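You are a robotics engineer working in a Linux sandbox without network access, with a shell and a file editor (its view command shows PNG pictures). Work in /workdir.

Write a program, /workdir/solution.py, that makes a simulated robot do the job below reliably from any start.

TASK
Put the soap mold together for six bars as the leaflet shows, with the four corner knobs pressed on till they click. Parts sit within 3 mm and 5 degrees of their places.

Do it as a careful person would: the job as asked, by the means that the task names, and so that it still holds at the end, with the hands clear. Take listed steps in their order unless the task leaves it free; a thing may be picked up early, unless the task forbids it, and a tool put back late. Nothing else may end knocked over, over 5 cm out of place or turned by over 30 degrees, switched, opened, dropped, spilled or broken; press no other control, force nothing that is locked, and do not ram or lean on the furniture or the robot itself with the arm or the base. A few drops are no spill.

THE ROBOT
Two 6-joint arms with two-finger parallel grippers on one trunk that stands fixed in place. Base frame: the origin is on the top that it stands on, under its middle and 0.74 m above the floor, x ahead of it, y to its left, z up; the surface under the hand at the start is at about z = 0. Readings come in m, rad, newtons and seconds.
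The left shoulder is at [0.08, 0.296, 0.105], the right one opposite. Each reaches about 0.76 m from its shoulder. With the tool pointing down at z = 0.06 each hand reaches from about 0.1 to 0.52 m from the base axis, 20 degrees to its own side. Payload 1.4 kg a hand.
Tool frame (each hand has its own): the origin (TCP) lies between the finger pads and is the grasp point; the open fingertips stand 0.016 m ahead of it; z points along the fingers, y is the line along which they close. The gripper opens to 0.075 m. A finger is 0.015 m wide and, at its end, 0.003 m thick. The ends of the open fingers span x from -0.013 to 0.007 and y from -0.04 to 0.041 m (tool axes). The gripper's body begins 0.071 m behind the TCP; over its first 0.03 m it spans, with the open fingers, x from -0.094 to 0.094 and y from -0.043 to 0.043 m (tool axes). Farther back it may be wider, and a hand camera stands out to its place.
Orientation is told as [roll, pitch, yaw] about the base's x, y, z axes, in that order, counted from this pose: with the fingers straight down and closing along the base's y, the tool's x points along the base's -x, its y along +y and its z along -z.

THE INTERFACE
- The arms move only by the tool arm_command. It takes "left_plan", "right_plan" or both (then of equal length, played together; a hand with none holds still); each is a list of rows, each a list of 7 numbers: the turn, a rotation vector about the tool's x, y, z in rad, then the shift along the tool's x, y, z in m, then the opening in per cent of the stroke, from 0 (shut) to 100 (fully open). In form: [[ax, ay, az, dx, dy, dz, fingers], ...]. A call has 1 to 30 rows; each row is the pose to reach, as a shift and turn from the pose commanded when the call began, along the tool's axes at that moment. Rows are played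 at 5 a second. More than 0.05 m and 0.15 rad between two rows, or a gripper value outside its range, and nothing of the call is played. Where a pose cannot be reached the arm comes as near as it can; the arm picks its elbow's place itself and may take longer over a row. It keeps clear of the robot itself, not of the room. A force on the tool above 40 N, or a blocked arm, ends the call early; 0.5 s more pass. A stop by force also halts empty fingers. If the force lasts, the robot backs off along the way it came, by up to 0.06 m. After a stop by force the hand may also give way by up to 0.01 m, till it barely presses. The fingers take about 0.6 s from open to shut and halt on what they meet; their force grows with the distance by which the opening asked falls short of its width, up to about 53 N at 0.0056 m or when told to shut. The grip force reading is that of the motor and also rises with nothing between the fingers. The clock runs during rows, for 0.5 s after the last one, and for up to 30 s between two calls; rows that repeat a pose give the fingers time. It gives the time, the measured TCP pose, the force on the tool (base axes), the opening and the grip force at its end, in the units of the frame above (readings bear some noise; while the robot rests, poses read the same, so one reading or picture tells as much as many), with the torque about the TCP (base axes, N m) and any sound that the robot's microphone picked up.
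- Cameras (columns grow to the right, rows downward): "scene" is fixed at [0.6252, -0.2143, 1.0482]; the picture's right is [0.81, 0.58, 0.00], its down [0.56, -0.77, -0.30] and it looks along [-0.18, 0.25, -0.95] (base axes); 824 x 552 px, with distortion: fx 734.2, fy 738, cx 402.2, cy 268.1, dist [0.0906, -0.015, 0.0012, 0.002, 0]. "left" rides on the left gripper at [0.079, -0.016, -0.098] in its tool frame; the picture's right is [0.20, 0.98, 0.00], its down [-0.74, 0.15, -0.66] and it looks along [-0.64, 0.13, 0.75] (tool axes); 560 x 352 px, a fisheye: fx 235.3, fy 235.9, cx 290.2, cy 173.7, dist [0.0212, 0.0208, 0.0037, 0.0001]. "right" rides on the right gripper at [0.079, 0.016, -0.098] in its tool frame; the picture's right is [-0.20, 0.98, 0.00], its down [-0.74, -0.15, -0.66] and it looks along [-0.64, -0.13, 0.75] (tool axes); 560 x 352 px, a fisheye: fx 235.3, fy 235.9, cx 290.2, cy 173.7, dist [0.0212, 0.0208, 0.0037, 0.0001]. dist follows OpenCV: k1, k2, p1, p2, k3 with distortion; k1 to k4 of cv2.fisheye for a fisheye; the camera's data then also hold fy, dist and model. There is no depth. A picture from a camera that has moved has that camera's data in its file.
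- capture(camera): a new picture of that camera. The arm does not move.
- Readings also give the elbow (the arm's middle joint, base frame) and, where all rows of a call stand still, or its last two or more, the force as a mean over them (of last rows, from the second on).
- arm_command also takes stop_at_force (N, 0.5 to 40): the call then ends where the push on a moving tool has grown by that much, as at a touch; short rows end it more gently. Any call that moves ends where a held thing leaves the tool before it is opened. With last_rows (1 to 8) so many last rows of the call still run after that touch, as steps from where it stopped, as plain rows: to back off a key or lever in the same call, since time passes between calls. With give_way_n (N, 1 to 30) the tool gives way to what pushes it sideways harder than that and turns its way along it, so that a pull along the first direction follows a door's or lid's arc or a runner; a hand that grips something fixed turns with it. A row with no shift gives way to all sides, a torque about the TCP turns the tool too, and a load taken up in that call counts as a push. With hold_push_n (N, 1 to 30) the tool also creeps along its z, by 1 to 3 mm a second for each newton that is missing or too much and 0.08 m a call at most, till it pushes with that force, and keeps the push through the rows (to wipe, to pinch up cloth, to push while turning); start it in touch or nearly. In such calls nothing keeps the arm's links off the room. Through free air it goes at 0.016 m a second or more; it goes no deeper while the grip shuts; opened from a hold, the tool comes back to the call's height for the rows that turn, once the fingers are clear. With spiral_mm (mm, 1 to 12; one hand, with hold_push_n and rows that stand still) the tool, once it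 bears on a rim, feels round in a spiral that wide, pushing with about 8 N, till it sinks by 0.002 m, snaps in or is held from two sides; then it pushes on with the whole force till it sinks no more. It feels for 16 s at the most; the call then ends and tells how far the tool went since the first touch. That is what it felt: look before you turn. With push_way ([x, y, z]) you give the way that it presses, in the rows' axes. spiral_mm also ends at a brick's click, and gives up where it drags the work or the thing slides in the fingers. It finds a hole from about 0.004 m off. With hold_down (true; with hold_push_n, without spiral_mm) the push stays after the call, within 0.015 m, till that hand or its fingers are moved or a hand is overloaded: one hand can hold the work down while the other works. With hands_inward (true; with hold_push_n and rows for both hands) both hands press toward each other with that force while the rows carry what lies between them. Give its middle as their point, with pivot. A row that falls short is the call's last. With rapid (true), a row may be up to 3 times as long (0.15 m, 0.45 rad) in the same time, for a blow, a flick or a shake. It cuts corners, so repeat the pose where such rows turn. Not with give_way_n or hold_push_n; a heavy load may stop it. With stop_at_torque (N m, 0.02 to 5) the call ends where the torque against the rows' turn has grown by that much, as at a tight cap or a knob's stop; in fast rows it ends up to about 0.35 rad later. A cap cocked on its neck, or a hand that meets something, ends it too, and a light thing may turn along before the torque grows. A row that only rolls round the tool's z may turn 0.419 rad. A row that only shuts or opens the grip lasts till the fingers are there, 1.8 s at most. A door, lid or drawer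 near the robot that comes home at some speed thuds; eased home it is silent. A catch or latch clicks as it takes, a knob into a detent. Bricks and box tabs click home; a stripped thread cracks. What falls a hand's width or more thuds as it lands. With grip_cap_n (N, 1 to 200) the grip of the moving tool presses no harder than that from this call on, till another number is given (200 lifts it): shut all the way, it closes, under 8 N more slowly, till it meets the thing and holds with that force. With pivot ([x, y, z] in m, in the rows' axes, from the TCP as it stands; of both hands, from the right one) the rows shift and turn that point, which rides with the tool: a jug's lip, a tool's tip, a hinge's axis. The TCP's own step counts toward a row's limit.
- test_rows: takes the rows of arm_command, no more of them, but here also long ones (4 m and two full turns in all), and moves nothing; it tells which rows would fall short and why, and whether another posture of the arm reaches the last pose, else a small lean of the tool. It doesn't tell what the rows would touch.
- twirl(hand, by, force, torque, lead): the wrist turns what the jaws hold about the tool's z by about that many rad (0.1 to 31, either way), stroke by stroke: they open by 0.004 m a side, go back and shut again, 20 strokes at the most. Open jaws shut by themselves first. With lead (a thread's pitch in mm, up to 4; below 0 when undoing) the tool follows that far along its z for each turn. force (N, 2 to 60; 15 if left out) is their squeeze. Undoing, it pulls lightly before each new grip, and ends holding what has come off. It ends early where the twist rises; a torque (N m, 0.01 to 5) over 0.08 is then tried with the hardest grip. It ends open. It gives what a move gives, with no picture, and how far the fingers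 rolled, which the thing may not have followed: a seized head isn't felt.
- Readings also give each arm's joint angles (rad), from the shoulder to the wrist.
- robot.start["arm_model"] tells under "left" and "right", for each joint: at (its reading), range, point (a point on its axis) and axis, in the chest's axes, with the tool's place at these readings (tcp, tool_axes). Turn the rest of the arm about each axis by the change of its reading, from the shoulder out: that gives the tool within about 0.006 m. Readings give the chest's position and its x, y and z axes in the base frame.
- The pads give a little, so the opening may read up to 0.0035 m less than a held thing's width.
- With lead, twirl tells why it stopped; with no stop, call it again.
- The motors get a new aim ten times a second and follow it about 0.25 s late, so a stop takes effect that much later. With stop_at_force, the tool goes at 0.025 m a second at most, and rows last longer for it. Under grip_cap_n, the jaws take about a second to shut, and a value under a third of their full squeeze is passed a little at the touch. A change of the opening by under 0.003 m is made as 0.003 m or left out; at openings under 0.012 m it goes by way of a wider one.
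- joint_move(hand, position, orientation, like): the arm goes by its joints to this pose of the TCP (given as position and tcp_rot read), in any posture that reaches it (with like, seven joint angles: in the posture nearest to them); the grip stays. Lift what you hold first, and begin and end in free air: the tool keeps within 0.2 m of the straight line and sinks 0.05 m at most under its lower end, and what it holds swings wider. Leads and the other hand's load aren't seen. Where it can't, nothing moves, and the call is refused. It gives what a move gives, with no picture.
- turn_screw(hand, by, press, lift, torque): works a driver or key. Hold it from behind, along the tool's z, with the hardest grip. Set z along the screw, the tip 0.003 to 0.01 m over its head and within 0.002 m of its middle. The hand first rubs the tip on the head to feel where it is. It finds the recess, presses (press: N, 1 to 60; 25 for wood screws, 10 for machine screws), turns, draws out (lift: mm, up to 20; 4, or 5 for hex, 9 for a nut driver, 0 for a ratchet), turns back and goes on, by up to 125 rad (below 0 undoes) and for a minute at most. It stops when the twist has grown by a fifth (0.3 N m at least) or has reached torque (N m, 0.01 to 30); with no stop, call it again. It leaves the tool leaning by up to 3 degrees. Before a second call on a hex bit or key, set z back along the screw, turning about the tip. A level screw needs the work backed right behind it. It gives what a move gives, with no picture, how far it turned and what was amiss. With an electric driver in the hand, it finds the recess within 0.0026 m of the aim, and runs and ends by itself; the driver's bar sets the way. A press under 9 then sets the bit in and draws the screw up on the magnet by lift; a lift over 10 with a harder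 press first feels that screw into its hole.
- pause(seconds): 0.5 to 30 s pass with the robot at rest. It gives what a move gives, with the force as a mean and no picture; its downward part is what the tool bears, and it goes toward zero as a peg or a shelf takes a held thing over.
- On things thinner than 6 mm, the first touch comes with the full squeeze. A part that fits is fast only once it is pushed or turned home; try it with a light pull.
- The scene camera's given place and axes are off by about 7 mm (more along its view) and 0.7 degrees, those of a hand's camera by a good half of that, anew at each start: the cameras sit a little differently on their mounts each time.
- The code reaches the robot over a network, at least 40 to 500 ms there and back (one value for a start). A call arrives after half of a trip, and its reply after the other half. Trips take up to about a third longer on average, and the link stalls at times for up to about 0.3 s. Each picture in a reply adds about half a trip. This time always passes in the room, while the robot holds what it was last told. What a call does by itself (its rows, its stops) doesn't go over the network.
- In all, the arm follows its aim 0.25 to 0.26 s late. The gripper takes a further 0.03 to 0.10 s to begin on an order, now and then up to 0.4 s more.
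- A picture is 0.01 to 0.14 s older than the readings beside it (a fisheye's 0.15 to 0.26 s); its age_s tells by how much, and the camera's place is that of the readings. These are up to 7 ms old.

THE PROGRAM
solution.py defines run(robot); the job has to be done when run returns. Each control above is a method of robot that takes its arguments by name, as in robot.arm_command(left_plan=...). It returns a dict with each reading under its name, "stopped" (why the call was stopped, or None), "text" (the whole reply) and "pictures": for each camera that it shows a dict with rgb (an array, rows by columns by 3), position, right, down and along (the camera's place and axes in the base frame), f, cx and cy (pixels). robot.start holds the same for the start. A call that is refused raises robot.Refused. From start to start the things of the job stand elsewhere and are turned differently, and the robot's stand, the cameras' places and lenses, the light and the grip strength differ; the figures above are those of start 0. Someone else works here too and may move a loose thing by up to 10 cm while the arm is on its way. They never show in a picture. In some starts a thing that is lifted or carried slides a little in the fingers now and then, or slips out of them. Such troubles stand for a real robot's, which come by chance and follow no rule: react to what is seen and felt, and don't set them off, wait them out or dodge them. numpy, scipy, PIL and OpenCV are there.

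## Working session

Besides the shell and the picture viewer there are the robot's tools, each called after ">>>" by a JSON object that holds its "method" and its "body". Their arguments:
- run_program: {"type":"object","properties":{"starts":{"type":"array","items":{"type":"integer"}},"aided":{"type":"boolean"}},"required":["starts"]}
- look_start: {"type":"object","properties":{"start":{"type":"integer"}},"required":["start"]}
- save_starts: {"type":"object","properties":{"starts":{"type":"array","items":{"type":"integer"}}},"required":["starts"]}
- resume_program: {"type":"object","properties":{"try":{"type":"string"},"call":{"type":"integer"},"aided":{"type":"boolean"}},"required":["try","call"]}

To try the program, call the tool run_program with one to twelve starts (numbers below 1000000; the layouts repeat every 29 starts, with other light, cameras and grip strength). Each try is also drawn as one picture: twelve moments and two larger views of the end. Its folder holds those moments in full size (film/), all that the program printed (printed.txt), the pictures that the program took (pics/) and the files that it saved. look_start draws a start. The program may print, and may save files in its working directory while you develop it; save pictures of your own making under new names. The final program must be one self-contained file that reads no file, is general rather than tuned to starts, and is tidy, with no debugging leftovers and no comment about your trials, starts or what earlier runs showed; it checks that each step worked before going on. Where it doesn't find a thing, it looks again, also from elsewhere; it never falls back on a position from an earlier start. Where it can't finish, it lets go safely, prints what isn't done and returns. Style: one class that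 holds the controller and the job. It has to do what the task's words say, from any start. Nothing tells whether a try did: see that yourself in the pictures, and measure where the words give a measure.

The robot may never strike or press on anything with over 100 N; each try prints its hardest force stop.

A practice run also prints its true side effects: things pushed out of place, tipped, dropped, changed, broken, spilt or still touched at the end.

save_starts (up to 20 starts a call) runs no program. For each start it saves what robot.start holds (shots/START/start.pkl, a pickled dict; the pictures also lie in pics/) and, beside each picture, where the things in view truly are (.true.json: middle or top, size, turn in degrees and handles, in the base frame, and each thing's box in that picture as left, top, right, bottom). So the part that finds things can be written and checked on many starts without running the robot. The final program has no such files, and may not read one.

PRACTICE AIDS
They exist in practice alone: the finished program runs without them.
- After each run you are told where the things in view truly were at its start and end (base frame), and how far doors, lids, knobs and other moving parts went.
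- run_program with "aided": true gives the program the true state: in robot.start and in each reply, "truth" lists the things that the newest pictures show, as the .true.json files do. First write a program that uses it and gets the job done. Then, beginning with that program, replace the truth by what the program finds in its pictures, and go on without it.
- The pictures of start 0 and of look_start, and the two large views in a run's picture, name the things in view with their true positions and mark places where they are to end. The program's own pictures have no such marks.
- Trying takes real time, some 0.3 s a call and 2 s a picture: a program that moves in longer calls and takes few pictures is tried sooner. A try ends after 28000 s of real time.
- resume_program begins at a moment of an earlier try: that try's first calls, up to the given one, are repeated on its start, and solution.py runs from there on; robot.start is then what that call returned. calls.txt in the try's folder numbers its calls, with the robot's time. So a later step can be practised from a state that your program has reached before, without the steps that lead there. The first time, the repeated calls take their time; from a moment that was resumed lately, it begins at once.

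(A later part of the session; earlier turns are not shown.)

```bash
cd /workdir; sed -n 1,400p src/d_job.py
```

```text
    # ------------------------------------------------------------ planning

    def waiting(self, kind):
        """The parts of a kind that are not in the mold yet."""
        return [name for name in self.things() if name.startswith(kind) and self.frames[name].parent != 'base']

    def free_seats(self, kind):
        taken = [self.frames[name].rest[:3, 3] for name in self.on('base') if name.startswith(kind)]
        return [seat for seat in SEATS[kind] if all(norm(seat[:3, 3] - place) > 0.01 for place in taken)]

    def ranked(self, options):
        """Options, which begin with their merit, from the best on. After setbacks chance has a growing say."""
        whims = 0.03 * self.setbacks * self.random.random(len(options))
        return [options[index] for index in np.argsort(-whims - [option[0] for option in options])]

    def hover_ease(self, hand, tools, height=HOVER):
        return np.minimum(self.ease(hand, tools), self.ease(hand, shift(z=height) @ tools))

    def plate_ease(self, hand, kind, poses):
        """How easily a hand holds a plate at, and hovering over, some poses: by pose, end and tilt."""
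        return self.hover_ease(hand, poses[..., None, None, :, :] @ plate_grips(kind)) - 0.1 * abs(TILTS - 35 * DEG)

    def facing(self):
        """The long board's frame turned so that its x points to the nearer shoulder, and that side's hand."""
        board = self.pose('long board')
        hand = min(SIDE, key=lambda hand: norm(root_of(hand) - board[:3, 3]))
        return max(board @ HALF_TURNS, key=lambda pose: pose[:3, X] @ (root_of(hand) - pose[:3, 3])), hand

    def pull_needed(self):
        """The least shift and turn of the long board after which a hand takes its plates easily, and that hand."""
        def fetching(moves, steepest):
            eases = np.array([self.plate_ease(hand, part[:-2], moves @ self.pose(part)) for part in parts])
            return eases[..., TILTS < steepest].max((-1, -2)).min(0)

        (board, hand), parts = self.facing(), self.on('long board')
        if not parts or fetching(EYE, 51 * DEG) > (COMFORT if self.board_home is None else 0.06):
            return EYE, hand
        length, heading, turn = (mesh(range(30, 220, 15), range(-24, 25, 8), range(-15, 16, 3)) * [MM, DEG, DEG]).T
        moves = board @ planar(length * np.cos(heading), length * np.sin(heading), turn) @ inv(board)
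        room = self.room_at(carry(moves @ board, rim_of('long board')), ['long board', *parts, *self.family('base')])
        merit = np.minimum(fetching(moves, 46 * DEG), 0.25) + 8 * np.minimum(room.min(1), 0.018)
        return moves[(merit - 0.5 * length - 0.25 * abs(heading - turn / 4) - 0.04 * abs(turn)).argmax()], hand

    def workability(self, bases, pull):
        """How easily the hardest of the remaining steps is done, for some poses of the base."""
        eases = []
        for kind in PLATES:
            parts = [(pull if self.frames[name].parent == 'long board' else EYE) @ self.pose(name)
                     for name in self.waiting(kind) if self.frames[name].parent in STANDS]
            fetch = {hand: self.plate_ease(hand, kind, np.array(parts)).max(1).min(0) if parts else 1 for hand in SIDE}
            eases += [np.max([np.minimum(self.plate_ease(hand, kind, bases @ seat), fetch[hand]) for hand in SIDE],
                             (0, 2, 3)) for seat in self.free_seats(kind)]
        for seat in self.free_seats('knob'):
            tops = (bases @ seat)[:, :3, 3] + [0, 0, 0.03]
            tools = {hand: pinching(tops, heading_to(hand, tops), 25 * DEG) for hand in SIDE}
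            eases.append(np.max([self.ease(hand, tools[hand]) for hand in SIDE], 0))
        return np.min(eases, 0)

    def base_room(self, bases):
        """How far the base is from other things and from the table's sides."""
        rim = carry(bases, rim_of('base'))
        return np.minimum(self.room_at(rim, ['base'] + self.on('base')), 0.355 - abs(rim[..., Y])).min(-1)

    def fetch_room(self, bases, pull):
        """How far the base is from where the long board is to go, and from the hand that takes its plates there."""
        rim = carry(inv(pull @ self.facing()[0]) @ bases, rim_of('base'))
        return distance_to(FETCH_ZONE, rim).min(-1) + (not self.on('long board'))

    def base_is_handy(self, pull):
        """Whether the base can stay where it is. The demands fall with each tow, and once the work has begun."""
        base = self.pose('base')[None]
        demand = 0.06 if self.on('base') else max(COMFORT - 0.03 * (self.tows + 1), 0.06)
        room = -0.01 if pull is EYE else 0.005
        return self.workability(base, pull)[0] > demand and self.fetch_room(base, pull)[0] > room

    def handles(self):
        """Where the base can be towed by: a point on it, the tool's headings there and the width to grip."""
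        walls = [self.frames[name].rest for name in self.on('base') if 'wall' in name]
        if walls:
            return [(wall[:3, 3] + [0, 0, 0.042], yaw_of(wall @ HALF_TURNS), 6 * MM) for wall in walls]
        return [((post - 2 * MM * np.sign(post)) * [1, 1, 0] + [0, 0, 0.057], HEADINGS[::6], 24 * MM) for post in POSTS]

    def plan_tow(self, pull):
        """The tow, if any, that brings the base nearest to a good place: hand, grip, width, way and likely end."""
        base = self.pose('base')
        places = mesh(np.arange(0.24, 0.6, 0.02), np.arange(-0.26, 0.3, 0.02), np.arange(0, 180, 10) * DEG)
        places = places[piecewise(lambda some: self.fetch_room(planar(*some.T), pull), places) > 0.025]
        places = places[piecewise(lambda some: self.base_room(planar(*some.T)), places) > 0.025]
        merit = piecewise(lambda some: self.workability(planar(*some.T), pull), places)
        places = places[merit >= min(merit.max() - 0.03, COMFORT + 0.03)]
        moves = mesh(np.arange(-0.3, 0.31, 0.025), np.arange(-0.3, 0.31, 0.025), (-1, 0, 1))
        moves = moves[(norm(moves[:, :2], axis=1) > 0.02) & (norm(moves[:, :2], axis=1) < 0.31)]

        def miss(ends):
            off = np.hypot(norm(ends[:, None, :2, 3] - places[:, :2], axis=2),
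                           0.25 * wrap(yaw_of(ends)[:, None] - places[:, 2], np.pi))
            return np.sort(off, 1)[:, :6].mean(1)

        def crowding(point, moves):
            return sum(np.maximum(0.015 - self.base_room(towed(base, point, moves + [0, 0, veer])), 0).max(1)
                       for veer in (-0.7, 0.2, 1.1))

        options = []
        for handle in self.handles():
            ways = towed(base, handle[0], moves)
            costs = piecewise(miss, ways[:, -1]) + 0.05 * norm(moves[:, :2], axis=1) + 0.01 * abs(moves[:, 2])
            some = np.argsort(costs)[:400]
            costs = costs[some] + 2 * piecewise(lambda few: crowding(handle[0], few), moves[some], 100)
            options += [(-cost, handle, way, twist) for cost, way, twist in zip(costs, ways[some], moves[some, 2])]
        for _, handle, way, twist in sorted(options, key=lambda option: -option[0]):
            about = shift(*handle[0])
            leads = way @ about @ spin(Z, twist * np.minimum(np.arange(1, len(way) + 1) * 10, 22) * DEG) @ inv(about)
            hand, grip = self.tow_grip(handle, leads)
            if hand:
                return hand, grip, handle[2], leads, way[-1]

    def tow_grip(self, handle, way):
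        """A free hand and a grip on a handle with which it can follow the base along a way."""
        base, (point, headings, width) = self.pose('base'), handle
        grips = shift(*point) @ pointing(*mesh(headings, np.arange(0, 51, 5) * DEG).T)
        poses = np.r_[(shift(z=0.05) @ base)[None], base[None], way[1::3], shift(z=0.03) @ way[-1:]]
        options = [(min(ease, 0.3) - 0.2 * grip[Z, X] ** 2, hand, grip) for hand in SIDE if not self.on(hand)
                   for ease, grip in zip(self.ease(hand, poses[:, None] @ grips).min(0), grips) if ease > 0.1]
        for _, hand, grip in self.ranked(options):
            joints = joints_for(hand, poses @ grip)
            if (self.clearance(hand, joints[:2], width + SPARE).min() > 0.006
                    and self.clearance(hand, joints, width, self.family('base')).min() > 0.015):
                return hand, grip
        return None, None

    def plan_plate(self, kind):
        """The hand, the plate of a kind and the grip with which one gets into the mold most easily."""
        options, grips = [], plate_grips(kind)
        for hand, part, seat in product(SIDE, self.waiting(kind), self.free_seats(kind)):
            fetch = self.plate_ease(hand, kind, self.pose(part))
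            place = self.plate_ease(hand, kind, self.pose('base') @ seat)
            for end, way, tilt in product(range(2), range(2), range(len(TILTS))):
                ease = min(fetch[end, tilt], place[way, tilt])
                if ease > 0:
                    options.append((min(ease, 0.3) - 0.15 * abs(TILTS[tilt] - 35 * DEG), hand, part, grips[end, tilt],
                                    self.pose('base') @ seat @ grips[way, tilt]))
        for _, hand, part, grip, last in self.ranked(options):
            tools = shift(z=[[0], [HOVER]]) @ np.array([self.pose(part) @ grip, last])
            if self.clearance(hand, joints_for(hand, tools), 0.02, [part]).min() > 2 * MM:
                return hand, part, grip
        raise RuntimeError(f'no hand reaches both a {kind} and its place')

    def choose_seat(self, hand, part):
        """Puts the frame 'seat' where the held part goes most easily into the mold. Tells whether there is a place."""
        options, knob = [], part in KNOBS
        for seat, turn in product(self.free_seats(part[:-2]), spin(Z, HEADINGS) if knob else HALF_TURNS):
            tool = self.pose('base') @ seat @ turn @ inv(self.pose(part, hand))
            joints, ease = joints_for(hand, tool), self.hover_ease(hand, tool, 0.04 if knob else HOVER)
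            room = self.clearance(hand, joints, max(self.gap(hand), 0.02), [part]) if ease > 0.01 else -1
            if room > 0:
                room = min(room, self.leeway(hand, self.bearing(hand, part, tool, 30), KNOB_GAP) / 3) if knob else room
                options.append((ease + 20 * min(room, 0.004) - 0.1 * knob * abs(joints[5]), seat @ turn))
        if options:
            self.add('seat', 'base', self.ranked(options)[0][1], spread(0, 0))
        return bool(options)

    def seating(self, hand, kind, grips):
        """For some grips on a plate, how easily a hand brings it to a free seat."""
        seats = np.concatenate([self.pose('base') @ seat @ HALF_TURNS for seat in self.free_seats(kind)])
        return self.hover_ease(hand, seats[:, None] @ grips).max(0)

    def plan_pick(self, part):
        """The hand and the grip with which a plate that lies about is best picked up."""
        kind, options = part[:-2], []
        grips = loose_grips(kind)
        tools = self.pose(part) @ grips
        ways = np.array([backed(tools, 7 * MM), backed(tools, 0.055), shift(z=0.06) @ tools])
        for hand, edges in product(SIDE, (False, True)):
            ease = self.ease(hand, ways).min(0)
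            some = np.flatnonzero((ease > 0.03) & (by_edges(grips) == edges) & (tools[:, Z, Z] < 0.2))
            joints = joints_for(hand, ways[:2, some])
            room = self.clearance(hand, joints, EDGE_GAP if edges else FACE_GAP, [part]).min(0, initial=1)
            ready = well_held(kind, grips[some]) & (self.seating(hand, kind, grips[some]) > 0.05)
            passed = self.seating(OTHER[hand], kind, plate_grips(kind).reshape(-1, 4, 4)).max() > 0.05
            merits = (np.minimum(ease[some], 0.2) + 20 * np.minimum(room, 0.005) + np.where(ready, 0.3, 0.15 * passed)
                      - 0.1 * edges * abs(grips[some, X, Z]))
            options += [(merits[k], hand, grips[some[k]], ready[k]) for k in np.flatnonzero(room > -MM)]
        if not options:
            raise RuntimeError(f'no hand gets at the {part}')
        options = self.ranked(options)[:25]
        return next(((hand, grip) for _, hand, grip, ready in options if ready or self.plan_handover(hand, part, grip)),
                    options[0][1:3])

    def plan_handover(self, giver, part, held):
        """Where one hand, with a given grip, holds a plate out, and the usual grip for the other hand; or None."""
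        taker, grips = OTHER[giver], plate_grips(part[:-2]).reshape(-1, 4, 4)
        poses = shift(*self.random.uniform((0.2, -0.15, 0.17), (0.45, 0.15, 0.33), (12000, 3)).T)
        poses[:, :3, :3] = Rotation.from_quat(self.random.standard_normal((len(poses), 4))).as_matrix()
        gives = poses @ held @ shift(z=[[0], [-0.05]])
        ease = self.ease(giver, gives).min(0)
        poses, gives, ease = poses[ease > 0.15], gives[:, ease > 0.15], ease[ease > 0.15]
        takes = poses[:, None] @ shift(z=[[[0]], [[0.055]]]) @ grips
        ease = np.minimum(self.ease(taker, takes).min(0), ease[:, None])
        merits = np.minimum(ease, 0.4) + 2 * self.seating(taker, part[:-2], grips).clip(0, 0.15)
        merits += 3 * norm(grips[:, :3, 3] - held[:3, 3], axis=1).clip(0, 0.07)
        for _, pose, grip in self.ranked([(merits[index], *index) for index in zip(*np.nonzero(ease > 0.15))])[:200]:
            giving, taking = joints_for(giver, gives[:, pose]), joints_for(taker, takes[:, pose, grip])
            if (self.clearance(giver, giving, OPEN, [part], taking[0]).min() > 2 * MM
                    and min(self.clearance(taker, taking, gap, [part], giving[0]).min() for gap in (0, 0.034)) > 2 * MM
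                    and self.room_at(carry(poses[pose], PLATES[part[:-2]].inside), [part]).min() > 0.06):
                return gives[0, pose], grips[grip]

    # ------------------------------------------------------------ making room to work

    def reach_for(self, hand, name, grip, gap, height):
        """Opens the fingers and brings them down to a grip on a thing, looking from above and from close by."""
        def over(distance):
            if host or name == 'base':
                return self.pose(name) @ shift(z=distance) @ grip
            return backed(self.pose(name) @ grip, distance)

        host, self.opening[hand] = self.frames[name].parent, 100 * gap / OPEN
        self.travel(hand, over(height), alone=host not in SIDE)
        self.look(hand, name, wide=True)
        self.steer(hand, over(0.55 * height))
        self.look(hand, name)
        self.steer(hand, over(0.006))
        for _ in range(3):
            miss = self.steer(hand, over(0))
            if miss < 1.5 * MM:
                break
        log('     reach miss', ((self.pose(hand) - self.pose(name) @ grip)[:3, 3] / MM).round(1))
        if miss > (4 if name in KNOBS else 6) * MM:
            self.barred[hand] += [self.aim(hand, over(0))] * (hand in self.adrift)
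            raise RuntimeError(f'the {hand} hand does not get at the {name}')

    def close_on(self, hand, name, width):
        self.widths[hand] = width
        self.set_gap(hand, 0)
        if not self.holds(hand):
            raise RuntimeError(f'the {hand} hand has not got hold of the {name}')

    def holds(self, hand):
        return max(self.widths[hand] - 3.5 * MM, 1.5 * MM) < self.gap(hand) < self.widths[hand] + 3 * MM

    def tow_base(self, hand, grip, width, way, end):
        """Tows the base along a way, towards a place where the remaining steps are within easy reach."""
        self.reach_for(hand, 'base', grip, width + SPARE, 0.05)
        self.close_on(hand, 'base', width)
        tools = shift(z=0.004) @ way @ grip
        move = (tools[-1] - tools[0])[:3, 3]
        log('   tow plan', end[:2, 3], round(yaw_of(end) / DEG), 'from', self.pose('base')[:2, 3], round(yaw_of(self.pose('base')) / DEG))
        self.tows += 1
        self.follow(hand, self.aim(hand, np.r_[tools, shift(*move / norm(move) * 0.028) @ tools[-1:]]), 0.012, 3)
        self.relax(hand)
        self.set_gap(hand, width + SPARE)
        self.add('base', None, end, spread(FLAT + (8,), (15, 15, 0.2)))
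        self.rise(hand, 0.05)

    def pull_board(self, hand, pull):
        """Draws the long board within reach by the near end of one of its plates."""
        options = []
        for part, turn, tilt in product(self.on('long board'), HALF_TURNS, np.arange(30, 61, 3) * DEG):
            grip = turn @ shift(0.014 - self.frames[part].shape.half, 0, 0.042) @ pointing(0, tilt)
            tools = shift(z=[0, 0.035]) @ self.pose(part) @ grip
            ease = min(*self.ease(hand, tools) + [0, 0.03], 0.15)
            room = min(*self.clearance(hand, joints_for(hand, tools), 0.04, [part]), 0.006)
            options.append((ease + 20 * room - 0.2 * tilt, part, grip))
        _, part, grip = self.ranked(options)[0]
        self.board_home = self.pose('long board') if self.board_home is None else self.board_home
        self.take(hand, part, grip, 0.04, 0.035)
        try:
            self.drag(hand, part, pull @ self.pose('long board'))
            self.glide(hand, self.pose('long board') @ self.in_clips(part) @ inv(self.pose(part, hand)))
            self.relax(hand)
            self.set_gap(hand, 0.03)
        finally:
            self.add(part, 'long board', self.in_clips(part), 2 * IN_CLIPS)
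            self.add('long board', None, level(self.pose('long board')), spread(FLAT + (2,), (4, 4, 0.2)))
        self.rise(hand, 0.05)

    def in_clips(self, part):
        """The upright pose of a plate on its board, as far along its clips as it is now."""
        board, stand = clips_of(part)
        return stand @ shift((inv(stand) @ self.pose(part, board))[X, 3])

    def drag(self, hand, part, goal):
        """Leans the held plate till it jams in its clips and draws the board to a goal with it, a stretch a look."""
        lean, lead = LEAN, np.zeros(3)
        log('   pull', goal[:2, 3], round(yaw_of(goal) / DEG), 'from', self.pose('long board')[:2, 3], round(yaw_of(self.pose('long board')) / DEG))
        for stretch in range(10):
            board, stand, start = level(self.pose('long board')), self.in_clips(part), self.pose(part)[:3, 3]
            left = norm(((goal - board) @ stand)[:2, 3])
            if left < 0.008 or abs(stand[X, 3]) > 0.035:
                return
            turn = np.clip(2 * wrap(yaw_of(goal) - yaw_of(board)), -8 * DEG, 8 * DEG)
            step = ((goal - board) @ stand)[:3, 3] * min(1, 0.035 / left)
            leant = shift(*lead) @ board @ stand @ spin(Z, turn) @ spin(X, lean * np.sign(stand[Y, 3]))
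            tools = shift(*np.outer([1] if stretch else [0, 1], step).T) @ leant @ inv(self.pose(part, hand))
            self.follow(hand, self.aim(hand, tools) + windup(hand, self.joints[hand], start, [0, 0, -3.5]), 0.008, 2)
            moved = (self.pose(part)[:3, 3] - start) * [1, 1, 0]
            self.add('long board', None, level(self.pose(part)) @ inv(level(stand)), spread((0.7, 0.3, 2), (8, 3, 0.5)))
            self.look(hand, 'long board')
            lead = np.clip(lead + 0.6 * (step - moved), -0.025, 0.025)
            now = self.pose(part, 'long board')
            if now[Z, 3] < BOARD_TOP - 2 * MM:  # it cannot be in the board, so it has slid up in the fingers
                self.add(part, hand, inv(self.pose(hand)) @ shift(z=BOARD_TOP - now[Z, 3]) @ self.pose(part), SLIPPED)
            log('     drag', round(lean / DEG, 1), (moved / MM).round(0), (lead / MM).round(0), (to_vector(inv(stand) @ now) / spread(1, 1)).round(1), 'x', round(now[X, 3] / MM), (to_vector(self.pose('long board')) / spread(1, 1)).round(1), self.reading[hand + '_force'])
            if now[Z, 3] > BOARD_TOP + 5 * MM:
                lean -= 1.5 * DEG
            elif abs(now[X, 3] - stand[X, 3]) > 6 * MM:
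                lean += 2 * DEG

    def straying(self, board):
        """How far a pose of the long board is from its own place, a turn by 30 degrees counting like 5 cm."""
        home = board if self.board_home is None else self.board_home
        return np.hypot(norm((board - home)[:2, 3]), 0.1 * wrap(yaw_of(board) - yaw_of(home), np.pi))

    def plan_push(self):
        """The hand and the tool's way that push the long board back, and where it will end; or None if none helps."""
        board, options = self.pose('long board'), []
        if self.straying(board) < 0.035:
            return None
        move = (self.board_home - board)[:3, 3]
        height = max(4 - 1.5 * self.pushes, 1) * MM  # fingertips that are too high slide over the board
        front = max(HALF_TURNS, key=lambda turn: (board @ turn)[:3, X] @ move)
        for short in (0, 0.008, 0.016, 0.024):
            ways = [pushed(board @ front, norm(move) - short, turn) for turn in np.arange(-30, 31, 2) * DEG]
            way = min(ways, key=lambda way: self.straying(way[-1]))
            turn, gain = wrap(yaw_of(way[-1]) - yaw_of(way[0])), self.straying(board) - self.straying(way[-1])
            tips = way @ shift(-0.115, np.clip(-0.085 * turn, -0.022, 0.022), height)
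            tips = np.r_[tips[:1] @ shift(-0.018), tips[1:] @ spin(Z, 0.15 * turn), tips[-1:] @ shift(0.004)]
            for hand, first, last in product(SIDE, PRESS_TILTS, TILTS[:6]):
                tilts = last + (first - last) * np.linspace(1, 0, len(tips)) ** 2
                tools = tips @ pointing(0, tilts) @ shift(-4 * MM, 0, -16 * MM)
                ease = min(self.ease(hand, tools).min(), self.ease(hand, shift(z=0.04) @ tools[0]), 0.15)
                if ease > 0.02 and gain > 0.01:
                    joints = joints_for(hand, shift(z=0.007 - height) @ tools)
                    room = self.clearance(hand, joints, OPEN, ['long board']).min()
                    merit = ease + 20 * min(room, 0.002) - 0.1 * (first + last) + 4 * gain
                    options += [(merit, hand, tools, way[-1] @ front)] * int(room > -2 * MM)
        return self.ranked(options)[0][1:] if options else None

    def push_board(self, hand, tools, end):
        """Pushes the long board along a way with the tips of the open fingers."""
        board = self.pose('long board')
        log('   push', hand, np.arccos(-tools[[0, -1], 2, 2]) / DEG, self.ease(hand, tools).min(), 'to', end[:2, 3], round(yaw_of(end) / DEG), 'home', self.board_home[:2, 3], round(yaw_of(self.board_home) / DEG))
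        self.opening[hand] = 100
        self.travel(hand, shift(z=0.04) @ tools[0])
        self.look(hand, 'long board')
        tools = self.pose('long board') @ inv(board) @ tools
        self.steer(hand, shift(z=0.01) @ tools[0])
        self.steer(hand, tools[0])
        self.follow(hand, self.aim(hand, tools[1:]) + self.trim[hand], 0.012)
        self.pushes += 1
        self.glide(hand, backed(self.pose(hand), 0.025))
        self.add('long board', None, end, spread(FLAT + (4,), (15, 10, 0.2)))
        self.rise(hand, 0.05)

    # ------------------------------------------------------------ taking and placing

    def take(self, hand, part, grip, gap, height=0.055):
        """Grips a part; from then on it rides with the hand, squared up between the pads."""
        self.reach_for(hand, part, grip, gap, height)
        error = to_vector(self.pose(part, hand) @ grip)
        self.close_on(hand, part, WIDTH if by_edges(grip) else self.frames[part].shape.thickness)
        square = spin(Z, wrap(np.arctan2(-grip[X, Y], grip[Y, Y]), np.pi)) if part in KNOBS else EYE
        self.add(part, hand, from_vector(error * [0, 1, 0, 1, 0, 1]) @ inv(grip) @ square, GRIPPED)

    def holding_at(self, hand, part, height, offset=EYE):
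        """The tool poses that hold a part that high over its seat, and off it by some more."""
        return self.pose('seat') @ shift(z=height) @ offset @ inv(self.pose(part, hand))

    def offset(self, part):
        """How a part is turned and shifted against its seat."""
        return to_vector(self.pose(part, 'seat'))

    def height(self, part):
        return self.offset(part)[5]

    def bearing(self, hand, part, tool, forces):
        """The joint commands with which a tool, at a true pose, presses the held part down with some forces."""
        joints, point = self.aim(hand, tool), (tool @ self.pose(part, hand))[:3, 3]
        return joints + np.multiply.outer(forces, windup(hand, joints, point, [0, 0, -1]))

    def line_up(self, hand, part, height):
        """Brings a held part down to a height over its seat in steps, each making up for what the last one missed."""
        for above in np.array([11, 7, 3.5, 0]) * MM:
            self.steer(hand, self.holding_at(hand, part, height + above))
            if above == 7 * MM:
                self.look(hand, 'base')
        log('   aligned', (self.offset(part) / spread(1, 1)).round(1))

    def sway(self, hand, part, size):
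        """Rubs a held part about over its seat under a light, straight push."""
        rows = np.arange(1, 31)[:, None]
        waves = np.sin(2 * np.pi * rows / [11, 9, 13, 15, 6.5, 4] + self.random.uniform(0, 6, 6))
        waves *= spread((0.3, 0.4, 0.4), (2, 2, 0.7)) * size * np.sqrt(abs(np.sin(np.pi * rows / len(rows))))
        joints = self.aim(hand, self.holding_at(hand, part, self.height(part), from_vector(waves)))
        self.follow(hand, joints + windup(hand, self.joints[hand], self.pose(part)[:3, 3], [0, 0, -2.5]))
        self.look(hand, 'base')

    def lower(self, hand, part, low):
        """Lets a held part down towards its seat, swaying it ever wider where it hangs. Tells whether it got low."""
```

```bash
cd /workdir; sed -n 401,800p src/d_job.py; cat src/e_tail.py
```

```text
        stuck = 0
        while stuck < 4 and self.height(part) > low + 0.7 * MM * stuck:
            height = self.height(part)
            if stuck:
                self.sway(hand, part, stuck + 0.3)
            else:
                self.glide(hand, self.holding_at(hand, part, max(height - 0.01, low - 0.004)), 0.003)
            log('   down', stuck, (self.offset(part) / spread(1, 1)).round(1))
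            stuck = 0 if height - self.height(part) > 2.5 * MM else stuck + 1
        return stuck < 4

    def let_go(self, hand, part, gap):
        """Leaves the held part in its seat in the mold and checks it."""
        self.set_gap(hand, gap)
        self.unchecked = hand, part, self.pose(hand, part), gap
        self.add(part, 'base', self.frames['seat'].rest, spread((1, 1, 0.5), (0.6, 0.6, 3)))
        self.rise(hand, 0.05)
        self.check()

    def check(self):
        """Looks whether the part that was put in last is home. A plate that stands high is taken out again."""
        hand, part, grip, gap = self.unchecked
        if norm(self.pose(hand, part)[:3, 3]) > 0.15:
            self.travel(hand, shift(z=0.05) @ self.pose(part) @ grip)
        self.look(hand, part)
        self.unchecked = None
        log('   end', part, (self.offset(part) / spread(1, 1)).round(1))
        off = self.offset(part)
        if part not in KNOBS and off[5] + abs(off[Y]) * self.frames[part].shape.half > 3.5 * MM:
            self.take(hand, part, grip, gap)
            self.rise(hand, HOVER, 0.005)

    def deliver(self, hand, part):
        """Puts the held part where it belongs or, if it is badly held for that, sees to it that it is taken anew."""
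        has_seat = self.choose_seat(hand, part)
        if self.setbacks > 3 and self.setbacks % 3 == 1:
            self.set_aside(hand, part)
        elif part in KNOBS:
            upright = has_seat and -0.05 < -self.holding_at(hand, part, 0)[Z, X] < 0.7
            self.put_on(hand, part) if upright else self.lay_down(hand, part)
        elif has_seat and self.insert(hand, part):
            self.let_go(hand, part, 0.02)
        else:
            self.hand_over(hand, part)

    def set_aside(self, hand, part):
        """Sets a held part down on a free spot of the table."""
        boxes, held = self.frames[part].shape.boxes, self.pose(part, hand)
        fingertips = mesh([-0.008, 0.008], [0], [0.017])
        corners = np.r_[carry(held, mesh(*zip(boxes[:, 0].min(0), boxes[:, 1].max(0)))), fingertips]
        downs = pointing(0, np.arange(-35, 60, 3) * DEG)
        heights = carry(downs, corners)[..., Z]
        down = (heights[:, :-2].mean(1) - heights.min(1)).argmin()
        spots = mesh(np.arange(0.2, 0.56, 0.03), np.arange(-0.24, 0.25, 0.03), HEADINGS)
        tools = planar(*spots.T, MM - heights[down].min()) @ downs[down]
        tools, gap = tools[self.hover_ease(hand, tools, 0.05) > 0.15], min(self.gap(hand) + 0.018, OPEN)
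        rooms = piecewise(lambda some: self.room_at(carry(some, corners), [part]).min(1), tools)
        for _, tool in self.ranked(list(zip(rooms, tools)))[:300]:
            if self.clearance(hand, joints_for(hand, shift(z=0.01) @ tool), gap) > 0.006:
                self.travel(hand, shift(z=0.05) @ tool)
                self.glide(hand, tool)
                self.set_gap(hand, gap)
                self.lose(part)
                return self.rise(hand, 0.07)
        raise RuntimeError(f'there is no place to set the {part} down')

    # ------------------------------------------------------------ the plates

    def fit_plate(self, hand, part, grip, gap):
        board = self.frames[part].parent
        self.take(hand, part, grip, gap)
        self.relax(hand)
        if board:
            self.doubt(board, spread(FLAT + (1,), (2, 2, 0)))
        self.rise(hand, 0.025, 0.005)
        self.rise(hand, HOVER - 0.02)
        self.check_grip(self.snap(hand), part)
        self.deliver(hand, part)

    def insert(self, hand, part):
        """Lowers the held plate into its seat. Tells whether it is in; if not, it is lifted out."""
        if not well_held(part[:-2], self.pose(hand, part)):
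            return False
        height, overs = 0.054, self.holding_at(hand, part, HOVER + np.array([0, 0.01, 0.02]))
        self.travel(hand, overs[np.count_nonzero(self.ease(hand, overs[1:]) > 0.06)])
        self.look(hand, 'base')
        for _ in range(3):
            if not well_held(part[:-2], self.pose(hand, part)):
                break
            self.line_up(hand, part, height)
            if self.lower(hand, part, 1.5 * MM) or self.height(part) < 8 * MM:
                self.relax(hand)
                return True
            height = self.height(part) + 8 * MM
        self.glide(hand, self.holding_at(hand, part, max(self.height(part), HOVER)), 0.005)
        return False

    def hand_over(self, giver, part):
        """Passes the held plate to the other hand, which takes it with a usual grip."""
        plan, taker = self.plan_handover(giver, part, self.pose(giver, part)), OTHER[giver]
        if not plan:
            return self.set_aside(giver, part)
        log('   handover', (plan[0] @ self.pose(part, giver))[:3].round(2).tolist(), joints_for(giver, plan[0]))
        self.travel(giver, plan[0])
        self.check_grip(self.snap(giver), part)
        self.take(taker, part, plan[1], 0.034)
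        self.set_gap(giver, min(self.gap(giver) + 0.022, OPEN))
        self.glide(giver, self.pose(giver) @ shift(z=-0.05))
        self.check_grip(self.snap(taker), part)
        self.park(giver)

    # ------------------------------------------------------------ the knobs

    def lead_way(self, hand, tools, gap):
        """The leeway of the commands that bring a tool down to some poses, as they have to lead it."""
        return self.leeway(hand, self.aim(hand, shift(z=-0.01) @ tools), gap)

    def knob_grips(self, hand, name, headings, tilts, lifts=(0,)):
        """Clear and easy tool poses that pinch a loose knob's rim: their merit, tilts against its axis and poses."""
        pose = self.pose(name)
        axis = pose[:3, Z] * np.sign(pose[Z, Z] + 1e-9)
        lean = np.arccos(min(axis[Z], 1))
        own = shift(*pose[:3, 3]) @ spin(Z, np.arctan2(axis[Y], axis[X])) @ spin(Y, lean)
        headings, tilts, lifts = mesh(headings, tilts, lifts).T
        tools = shift(z=lifts) @ own @ pinching(np.zeros(3), headings, tilts, (3 + 4 * np.sin(lean) ** 2) * MM)
        ways = np.array([backed(tools, distance) for distance in (0, 0.025, 0.05)])
        ease = self.ease(hand, ways).min(0)
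        some = np.flatnonzero((ease > 0.05) & (tools[:, Z, Z] < -0.65) & (abs(tools[:, Z, Y]) < 0.6))
        joints = joints_for(hand, ways[:, some])
        room, tight = (self.clearance(hand, joints, gap, [name]).min(0, initial=1) for gap in (KNOB_GAP, TIGHT_GAP))
        room, leeway = np.maximum(room, tight - MM), self.lead_way(hand, tools[some], TIGHT_GAP)
        merit = (np.minimum(ease[some], 0.3) + 25 * np.minimum(room - 0.004, 0) + 25 * np.minimum(leeway - 0.012, 0)
                 - 8 * lifts[some] - 0.15 * abs(tools[some, Z, Y]))
        return merit[tight > -MM], tilts[some[tight > -MM]], tools[some[tight > -MM]]

    def pressing(self, hand):
        """For each tilt, how well a hand presses a knob onto the free post where that is easiest."""
        places = np.array([(self.pose('base') @ seat)[:3, 3] for seat in self.free_seats('knob')])
        ease = self.hover_ease(hand, pinching(places, heading_to(hand, places), PRESS_TILTS[:, None]), 0.04)
        return np.minimum(ease.max(1), 0.25) - 0.3 * abs(PRESS_TILTS - 15 * DEG)

    def plan_knob(self, name):
        """The best way to take a knob that lies flat straight to a post: merit, hand and the tool's pose."""
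        options = []
        for hand in SIDE if self.pose(name)[Z, Z] > 0.98 else ():
            merits = self.pressing(hand)
            for ease, tilt, tool in zip(*self.knob_grips(hand, name, HEADINGS, PRESS_TILTS)):
                merit = min(ease, merits[abs(PRESS_TILTS - tilt).argmin()]) - 0.01 * abs(joints_for(hand, tool)[5])
                options += [(merit, hand, tool)] * int(merit > 0.03)
        return self.ranked(options)[0] if options else (0, None, None)

    def laying_spots(self, name):
        """Free places on the boards from where a knob is easy to bring to a post."""
        grid = mesh(np.arange(-0.08, 0.081, 0.02), np.arange(-0.09, 0.091, 0.03), [0.024])
        spots = np.concatenate([carry(self.pose(board), grid) for board in STANDS])
        spots = spots[self.room_at(spots + [0, 0, 0.026], [name]) > 0.0395]
        fetch = np.max([np.minimum(self.ease(hand, pinching(spots, heading_to(hand, spots), PRESS_TILTS[:, None])),
                                   self.pressing(hand)[:, None]).max(0) for hand in SIDE], 0)
        return spots[fetch > fetch.max() - 0.03]

    def layings(self, hand, held, spots):
        """Tool poses that set a knob, held in some pose, down on one of the spots as flat as may be, with merits."""
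        downs = pointing(*mesh(HEADINGS, KNOB_TILTS).T)
        knobs = downs @ held
        lean = np.arccos(np.clip(knobs[:, Z, Z], -1, 1))
        lift = BOARD_TOP + knob_height(lean) + MM - knobs[:, Z, 3]
        some = np.flatnonzero(lean < lean.min() + 25 * DEG)
        spot = spots[self.random.integers(len(spots), size=len(some))]
        tools = shift(spot[:, X], spot[:, Y], lift[some]) @ downs[some]
        ease = self.hover_ease(hand, tools, 0.04)
        merits = np.minimum(ease, 0.2) - 0.3 * np.maximum(lean[some] - 10 * DEG, 0)
        return list(zip(merits[ease > 0.03], tools[ease > 0.03]))

    def can_lay(self, hand, name, tool):
        return self.clearance(hand, joints_for(hand, shift(z=3 * MM) @ tool), KNOB_GAP, [name]) > 0

    def plan_relay(self, name):
        """The hand and the tool's pose with which a knob is best taken to be laid flat where it is easy to fetch."""
        spots, headings = self.laying_spots(name), np.r_[HEADINGS, HEADINGS + 7.5 * DEG]
        options = [(merit + min(ease - 0.2, 0), hand, tool, end) for hand in SIDE
                   for ease, _, tool in zip(*self.knob_grips(hand, name, headings, ANY_TILTS, (0, 3 * MM, 6 * MM)))
                   for merit, end in self.layings(hand, inv(tool) @ self.pose(name), spots)]
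        for _, hand, tool, end in self.ranked(options):
            if self.can_lay(hand, name, end):
                return hand, tool
        raise RuntimeError(f'no hand gets at the {name}')

    def inspect(self, name):
        """Looks at a spotted knob from close by, with the hand that is likely to take it. Tells whether it is one."""
        (_, hand, tool), place = self.plan_knob(name), self.pose(name)[:3, 3]
        views = self.views_of(place, 0.065, KNOB_GAP)
        self.tried.append(place[:2])
        for _, hand, tool in self.ranked(views + ([(0.3, hand, backed(tool, 0.05))] if hand else []))[:1]:
            picture = self.view(hand, tool, KNOB_GAP)
            return self.make_out(picture, name, place, self.spotted_from) or any(
                self.make_out(picture, name, spot, self.pose(picture.camera)[:3, 3])
                for spot in self.dark_spots(picture)[:2] if norm(spot - place) < 0.08)
        self.frames[name].shape = None
        return False

    def sightings(self):
        """The knobs that were spotted; then those that a new survey shows, then those that the hands' cameras show."""
        yield self.waiting('knob')
        self.survey()
        yield self.waiting('knob')
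        for picture in self.lookouts():
            self.spot_knobs(picture)
            yield self.waiting('knob')

    def next_knob(self):
        """The handiest loose knob, seen from close by."""
        for names in self.sightings():
            for name in sorted(names, key=lambda name: self.tries_at(self.pose(name)[:3, 3]) - self.plan_knob(name)[0]):
                if self.inspect(name):
                    return name
        raise RuntimeError('no loose knob can be found')

    def fit_knob(self):
        """Takes the handiest knob: straight to a post if it can be, else to a better place."""
        name = self.next_knob()
        _, hand, tool = self.plan_knob(name)
        log('   knob plan', name, round(_, 2), hand, self.pose(name)[:3, 3], self.pose(name)[:3, 2])
        if hand:
            self.take_knob(hand, name, tool)
            return self.deliver(hand, name)
        for _ in range(2):
            hand, tool = self.plan_relay(name)
            self.travel(hand, backed(tool, 0.05))
            if not self.tell_faces(self.look(hand, name, wide=True), name):
                self.take_knob(hand, name, tool)
                return self.lay_down(hand, name)
        raise RuntimeError(f'it is not clear which way round the {name} lies')

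    def take_knob(self, hand, name, tool):
        wide, tight = (min(self.clearance(hand, joints_for(hand, tool), gap, [name]), self.lead_way(hand, tool, gap))
                       for gap in (KNOB_GAP, TIGHT_GAP))
        gap = TIGHT_GAP if min(tight, 0.007) > wide + MM else KNOB_GAP
        self.take(hand, name, inv(self.pose(name)) @ tool, gap, 0.05)
        self.tried.pop()
        tool = self.pose(hand)
        self.follow(hand, self.aim(hand, np.array([shift(z=0.008) @ tool, backed(tool, 0.045)])), 0.008)

    def lay_down(self, hand, name):
        """Sets the held knob down, as flat as may be, where it is easy to fetch."""
        spots = self.laying_spots(name)
        options = [option for _ in range(5) for option in self.layings(hand, self.pose(name, hand), spots)]
        end = next((tool for _, tool in self.ranked(options) if self.can_lay(hand, name, tool)), None)
        if end is None:
            raise RuntimeError(f'there is no place to lay the {name} down')
        self.travel(hand, shift(z=0.04) @ end)
        self.steer(hand, shift(z=0.01) @ end)
        self.glide(hand, end)
        self.set_gap(hand, KNOB_GAP)
        self.add(name, None, self.pose(name), spread(5, 3))
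        self.rise(hand, 0.04)

    def put_on(self, hand, name):
        """Sets the held knob on its pin and presses it home."""
        self.travel(hand, self.holding_at(hand, name, 0.035))
        self.look(hand, 'base')
        self.heard = ''
        for _ in range(3):
            self.line_up(hand, name, 0.0135)
            if self.lower(hand, name, 5 * MM) and self.press(hand, name):
                return self.let_go(hand, name, KNOB_GAP)
        self.rise(hand, 0.04)
        self.lay_down(hand, name)
        raise RuntimeError(f'the {name} does not go onto its pin')

    def clicked(self):
        return 'snap' in self.heard or 'click' in self.heard

    def press(self, hand, name):
        """Presses a held knob down its pin ever harder. Tells whether it has clicked."""
        tool, force = self.holding_at(hand, name, 0), 0
        while force < 36 and not self.clicked():
            self.follow(hand, self.bearing(hand, name, tool, force + np.linspace(0, 4, 4)[1:]))
            force += 4
        log('   pressed', force, self.clicked(), (self.offset(name) / spread(1, 1)).round(1), self.reading[hand + '_force'])
        self.follow(hand, self.bearing(hand, name, tool, np.linspace(force, 0, 8)[1:]))
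        return self.clicked()

    # ------------------------------------------------------------ the job

    def left_to_do(self):
        return [kind for kind in SEATS for _ in self.free_seats(kind)]

    def advance(self):
        """Does the step that the state of the job calls for. Tells whether there was one."""
        kinds, (pull, puller) = self.left_to_do(), self.pull_needed()
        loads = [(hand, part) for hand in SIDE for part in self.on(hand)]
        loose = [part for part in self.on(None) if kinds and part[:-2] == kinds[0] != 'knob']
        if self.unchecked:
            self.check()
        elif loose and not loads:
            hand, grip = self.plan_pick(loose[0])
            log('   pick', hand, grip[:3].round(3).tolist())
            self.fit_plate(hand, loose[0], grip, EDGE_GAP if by_edges(grip) else FACE_GAP)
        elif kinds and not self.base_is_handy(pull) and (tow := self.plan_tow(pull)):
            self.tow_base(*tow)
        elif loads:
            self.deliver(*loads[0])
        elif pull is not EYE:
            self.pull_board(puller, pull)
        elif kinds and kinds[0] in PLATES:
            self.fit_plate(*self.plan_plate(kinds[0]), 0.034)
        elif push := self.plan_push():
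            self.push_board(*push)
        elif kinds:
            self.fit_knob()
        else:
            return False
        return True

    def withdraw(self, hand):
        """After a mishap: keeps a part that is still held, lets go of anything else and lifts the hand."""
        for part in self.on(hand):
            if not self.holds(hand):
                self.lose(part)
        if not self.on(hand) and self.opening[hand] == 0:
            self.relax(hand)
            self.set_gap(hand, min(self.gap(hand) + 0.014, OPEN))
        for _ in range(3):
            if self.pose(hand)[Z, 3] > 0.13:
                return
            self.relax(hand)
            slants = mesh(*[(-0.6, -0.3, 0, 0.3, 0.6)] * 2, [1])
            ways = shift(*np.multiply.outer(slants.T, (0.015, 0.03, 0.05))) @ self.pose(hand)
            rooms = np.minimum(self.clearance(hand, joints_for(hand, ways)), 0.1 * self.ease(hand, ways)).clip(-1, 0.01)
            merits = 10 * (rooms.sum(1) - 0.01 * norm(slants[:, :2], axis=1))
            for _, end in self.ranked(list(zip(merits, ways[:, -1]))):
                if self.permitted(hand, end):
                    self.glide(hand, end)
                    break

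    def give_up(self, reason):
        """Empties and parks the hands, and tells what is not done."""
        undone = [f'a {kind} is not in place' for kind in self.left_to_do()]
        if self.board_home is not None and self.straying(self.pose('long board')) > 0.05:
            undone.append('the long board is not back in its place')
        for hand in SIDE:
            try:
                self.withdraw(hand)
                for part in self.on(hand):
                    self.set_aside(hand, part)
                self.park(hand)
            except Exception as error:
                undone.append(str(error))
        print(f"Gave up, as {reason or 'nothing brings the job on'}. Not done: {', '.join(undone)}.")

    def run(self):
        least, steps, mishap = np.inf, 0, None
        while self.setbacks < 8 and steps < 16:
            try:
                if 'right fingers' not in self.frames:
                    self.prepare()
                for hand in SIDE if mishap else ():
                    self.withdraw(hand)
                mishap = None
                self.survey()
                if not self.advance():
                    return print('The mold is put together.')
            except Exception as error:
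                mishap = error
                self.setbacks += 1
                log('!! mishap', error)
                self.mishap_hook()
            steps += 1
            if len(self.left_to_do()) < least:
                least, steps, self.setbacks = len(self.left_to_do()), 0, 0
                self.barred, self.tried = {hand: [] for hand in SIDE}, []
        self.give_up(mishap)


def run(robot):
    MoldAssembler(robot).run()
```

```bash
cd /workdir; cat runs/042_start497/calls.txt | cut -c1-170 | sed -n 1,140p; cat dev/tile.py; cat dev/hook.py; cat dev/build.sh
```

```text
1 0.9 s joint_move
2 5.5 s arm_command
3 5.8 s capture
4 7.2 s joint_move
5 11.7 s arm_command
6 12.0 s capture
7 12.7 s capture
8 16.7 s capture
9 35.1 s arm_command
10 35.3 s capture
11 37.7 s arm_command
12 37.9 s capture
13 40.0 s arm_command
14 41.2 s arm_command
15 43.1 s arm_command
16 49.9 s arm_command
17 52.4 s arm_command
18 54.1 s arm_command
19 56.1 s arm_command
20 62.5 s arm_command
21 62.7 s capture
22 72.7 s arm_command
23 73.0 s capture
24 77.4 s arm_command
25 77.7 s capture
26 79.8 s arm_command
27 81.0 s arm_command
28 82.1 s arm_command
29 83.8 s arm_command
30 88.2 s arm_command
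31 89.7 s arm_command
32 91.5 s arm_command
33 93.4 s arm_command
34 97.2 s arm_command
35 97.4 s capture
36 106.6 s arm_command
37 106.8 s capture
38 108.9 s arm_command
39 109.2 s capture
40 111.1 s arm_command
41 112.4 s arm_command
42 114.2 s arm_command
43 118.1 s arm_command
44 118.3 s capture
45 121.6 s arm_command
46 121.8 s capture
47 125.0 s arm_command
48 125.2 s capture
49 128.3 s arm_command
50 128.5 s capture
51 131.6 s arm_command
52 131.8 s capture
53 135.6 s arm_command
54 136.7 s arm_command
55 138.5 s arm_command
56 140.4 s arm_command
57 144.6 s arm_command
58 144.8 s capture
59 153.1 s arm_command
60 153.3 s capture
61 155.6 s arm_command
62 155.8 s capture
63 158.2 s arm_command
64 159.5 s arm_command
65 161.5 s arm_command
66 162.6 s arm_command
67 164.8 s arm_command
68 166.5 s arm_command
69 166.7 s capture
70 174.9 s arm_command
71 176.0 s arm_command
72 176.2 s capture
73 183.7 s arm_command
74 185.0 s arm_command
75 185.3 s capture
76 192.5 s arm_command
77 198.1 s arm_command
78 198.3 s capture
79 205.3 s arm_command
80 205.5 s capture
81 211.0 s arm_command
82 211.2 s capture
83 214.6 s arm_command
84 214.8 s capture
85 220.7 s arm_command
86 225.4 s arm_command
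87 225.6 s capture
88 233.1 s arm_command
89 233.3 s capture
90 240.2 s arm_command
91 240.4 s capture
92 247.6 s arm_command
93 253.2 s arm_command
94 253.4 s capture
95 260.3 s arm_command
96 260.6 s capture
97 268.1 s arm_command
98 268.3 s capture
99 272.1 s arm_command
100 272.4 s capture
101 275.6 s arm_command
102 277.0 s arm_command
103 278.1 s arm_command
104 279.2 s arm_command
105 281.0 s arm_command
106 282.7 s arm_command
107 285.1 s arm_command
108 285.3 s capture
109 293.8 s arm_command
110 295.8 s arm_command
111 302.5 s arm_command
112 303.4 s arm_command
113 303.7 s capture
114 310.8 s arm_command
115 311.1 s capture
116 319.1 s arm_command
117 319.4 s capture
118 322.3 s arm_command
119 322.6 s capture
120 325.2 s arm_command
121 326.3 s arm_command
122 327.5 s arm_command
123 328.6 s arm_command
124 330.5 s arm_command
125 332.3 s arm_command
126 334.6 s arm_command
127 334.8 s capture
128 340.6 s arm_command
129 347.0 s arm_command
130 347.3 s capture
131 355.2 s arm_command
132 355.4 s capture
133 358.1 s arm_command
134 359.3 s arm_command
135 359.5 s capture
136 361.6 s arm_command
137 362.8 s arm_command
138 364.5 s arm_command
139 365.9 s arm_command
140 372.6 s arm_command
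import cv2,glob,numpy as np,sys
def tile(files,cols,size):
    ims=[]
    for x in files:
        im=cv2.resize(cv2.imread(x),size,interpolation=cv2.INTER_AREA);cv2.putText(im,x.split('/')[-1][:-4],(4,16),0,.55,(0,0,255),2);ims.append(im)
    while len(ims)%cols: ims.append(0*ims[0])
    return np.vstack([np.hstack(ims[i:i+cols]) for i in range(0,len(ims),cols)])
if __name__=='__main__':
    run,cam,a,b,cols,out=sys.argv[1:7]
    f=[x for x in sorted(glob.glob(f'/workdir/runs/{run}/pics/*_{cam}.png')) if int(a)<=int(x.split('/')[-1][:3])<=int(b)]
    w=1800//int(cols);cv2.imwrite(out,tile(f,int(cols),(w,w*352//560)));print(len(f))


# ======== development hooks ========
import time as _time, traceback as _tb, pickle as _pk
np.set_printoptions(precision=3, suppress=True, linewidth=170)
cv2.setNumThreads(1)
_LOG = open('log.txt', 'w')
TRUTH = open('truth.txt', 'w')
TRACE = open('trace.txt', 'w')
def log(*a):
    print(*a, file=_LOG, flush=True)
def _overlay(m, pic, names, s=2):
    im = cv2.resize(np.uint8(pic.rgb[:, :, ::-1]), None, fx=s, fy=s, interpolation=cv2.INTER_CUBIC)
    for k, n in enumerate(names):
        p, st = m.outline(pic, n)
        if len(p):
            for u in m.imaged(pic, n, p, st).pixels:
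                cv2.circle(im, (int((u[0] + .5) * s), int((u[1] + .5) * s)), 1,
                           [(0, 0, 255), (255, 0, 0), (0, 255, 255), (255, 0, 255)][k % 4], -1)
    return im
class _Rob:
    def __init__(s, r):
        s.r, s.start, s.Refused, s.n, s.truth = r, r.start, r.Refused, 0, r.start.get('truth')
    def __getattr__(s, k):
        f = getattr(s.r, k)
        def g(**kw):
            rep = f(**kw)
            s.n += 1
            if 'truth' in rep and k == 'capture':
                s.truth = rep['truth']
                T = s.truth['things'] if isinstance(s.truth, dict) else s.truth
                print(s.n, kw['camera'], ' | '.join(f"{t['name']} {t.get('centre')} {t.get('yaw')} {t.get('tilt')}" for t in T), file=TRUTH, flush=True)
            if k == 'arm_command' and TRACE: print(s.n, round(rep['clock'], 1), *[x for h in SIDE if h + '_plan' in kw for x in (h, rep[h + '_position'], rep[h + '_tcp_rot'], rep[h + '_force'], rep[h + '_finger_gap'])], file=TRACE, flush=True)
            extra = [l for l in rep.get('text', '').split('\n') if any(w in l.lower() for w in ('sound', 'heard', 'click', 'thud', 'microph', 'short', 'slip'))]
            if extra or rep.get('stopped'): log(f'   #{s.n} {k}', rep.get('stopped'), extra)
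            return rep
        return g
_Base = MoldAssembler
class MoldAssembler(_Base):
    count = 0
    def __init__(self, robot):
        _Base.__init__(self, _Rob(robot))
    def snap(self, camera):
        pic = _Base.snap(self, camera)
        pic.n = self.robot.n
        return pic
    def dump(self, tag):
        d = {k: v for k, v in self.__dict__.items() if k not in ('robot', 'orderly', 'rnd', 'troubles')}
        d['orderly'] = None
        d['frames'] = {k: Data(slot=f.slot, parent=f.parent, rest=f.rest, shape=next((('P', a) for a, b in PLATES.items() if b is f.shape), None) or next((('S', a) for a, b in SHAPES.items() if b is f.shape), None) or (('K', 0) if f.shape is KNOB else None)) for k, f in self.frames.items()}
        _pk.dump(d, open(f'state_{tag}.pkl', 'wb'))
    def match(self, picture, names):
        if getattr(picture, 'dumped', 0) == 0 and DUMP:
            picture.dumped = 1
            self.dump(f'{picture.n:03d}')
            _pk.dump((picture.camera, picture.lens, names), open(f'pic_{picture.n:03d}.pkl', 'wb'))
        return _Base.match(self, picture, names)
    def learn(self, picture, names, fit=None):
        fit = fit or self.match(picture, names)
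        good = _Base.learn(self, picture, names, fit)
        log(f'  #{picture.n} t={self.reading["clock"]:.0f} {picture.camera}:', ' '.join(f'{n.replace(" ", "_")}={fit.quality[n]:.2f}/{fit.counts[n]}' for n in names if fit.counts[n] > 7))
        cv2.imwrite(f'o{picture.n:03d}.jpg', _overlay(self, picture, names))
        return good
    def mishap_hook(self):
        log(''.join(_tb.format_exc().split('\n')[-8:-2:3]))
        for c in ('scene', 'left', 'right'):
            if c == 'scene' or abs(self.joints[c] - self.homes[c]).max() > 0.1:
                p = self.snap(c)
                cv2.imwrite(f'm{p.n:03d}_{c}.jpg', _overlay(self, p, self.things()))
        self.mishaps = getattr(self, 'mishaps', 0) + 1
        if self.mishaps > MAX_MISHAPS: raise SystemError('too many mishaps')
    def look(self, hand, *needed, **kw):
        try:
            return _Base.look(self, hand, *needed, **kw)
        except RuntimeError:
            log('  look failed', needed)
            raise
def _traced(name):
    f = getattr(_Base, name)
    def g(self, *a, **k):
        t = _time.process_time()
        log(f'> {name} #{self.robot.n} t={self.reading["clock"]:.0f}', [x for x in a if isinstance(x, (str, int, float))])
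        r = f(self, *a, **k)
        if name == 'survey':
            log('   at', ' | '.join(f'{n} {self.pose(n)[:2, 3]} {yaw_of(self.pose(n)) / DEG:.0f}' for n in list(SHAPES)[:3]), 'knobs', len(self.waiting('knob')))
        return r
    setattr(MoldAssembler, name, g)
for _n in ('survey', 'tow_base', 'pull_board', 'fit_plate', 'insert', 'reach_for', 'fit_knob', 'push_board', 'put_on', 'hand_over', 'set_aside', 'find_plate', 'lay_down', 'withdraw', 'inspect'):
    if hasattr(_Base, _n): _traced(_n)
DUMP = True
MAX_MISHAPS = 9
def run(robot):
    m = MoldAssembler(robot)
    try:
        m.run()
    except Exception:
        log(_tb.format_exc())
        print(_tb.format_exc().split('\n')[-2])
        for c in ('scene', 'left', 'right'):
            p = m.snap(c)
            cv2.imwrite(f'fail_{c}.jpg', _overlay(m, p, m.things()))
    import resource; log('rss', resource.getrusage(0).ru_maxrss // 1024, 'calls', m.robot.n, 'clock', m.reading['clock'], 'cpu', _time.process_time())
def resumed(robot, run, n):
    """the assembler as it stood at picture call n of an earlier run"""
    m = MoldAssembler.__new__(MoldAssembler)
    m.__dict__.update(_pk.load(open(f'/workdir/runs/{run}/state_{n:03d}.pkl', 'rb')))
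    for f in m.frames.values():
        f.shape = None if f.shape is None else {'P': PLATES, 'S': SHAPES, 'K': {0: KNOB}}[f.shape[0]][f.shape[1]]
    for h in SIDE: m.frames[h + ' fingers'].shape = finger_shape(h)
    m.robot = _Rob(robot)
    m.robot.n = n
    return m
def true_of(m, word):
    T = m.robot.truth['things'] if isinstance(m.robot.truth, dict) else m.robot.truth
    return [(t['name'], t.get('centre'), t.get('yaw'), t.get('tilt')) for t in T if word in t['name']]
#!/bin/bash
cd /workdir
if [ "$1" = final ]; then cat src/[a-e]_*.py | grep -v -E '^ *(if .*: )?log\(|self\.mishap_hook\(\)' > solution.py; else cat src/[a-e]_*.py dev/hook.py $1 > solution.py; fi
python3 -m py_compile solution.py && wc -l solution.py
```

```bash
cd /workdir; ls runs/042_start497/pics | grep png | tr '\n' ' '; python3 dev/tile.py 042_start497 left 55 145 5 /tmp/v.jpg; python3 dev/tile.py 042_start497 right 55 145 4 /tmp/v2.jpg
```

```text
000_left.png 000_right.png 000_scene.png 004_left.png 008_right.png 009_scene.png 010_scene.png 013_left.png 015_left.png 028_scene.png 031_right.png 033_right.png 046_scene.png 049_left.png 051_left.png 057_left.png 060_left.png 062_left.png 065_left.png 067_left.png 075_scene.png 078_left.png 080_left.png 088_left.png 092_left.png 096_right.png 100_scene.png 102_left.png 105_right.png 107_right.png 111_scene.png 113_left.png 116_right.png 120_scene.png 122_left.png 125_right.png 127_right.png 136_right.png 142_scene.png 144_right.png 146_left.png 149_left.png 157_left.png 161_scene.png 163_left.png 166_left.png 174_left.png 177_left.png 181_left.png 184_left.png 190_left.png 195_left.png 199_left.png 203_left.png 206_left.png 209_left.png 218_left.png 221_left.png 224_left.png 228_left.png 230_right.png 232_right.png 235_scene.png 243_scene.png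 245_right.png 247_scene.png 249_right.png 251_scene.png 253_right.png 255_scene.png 257_right.png 12
8
```

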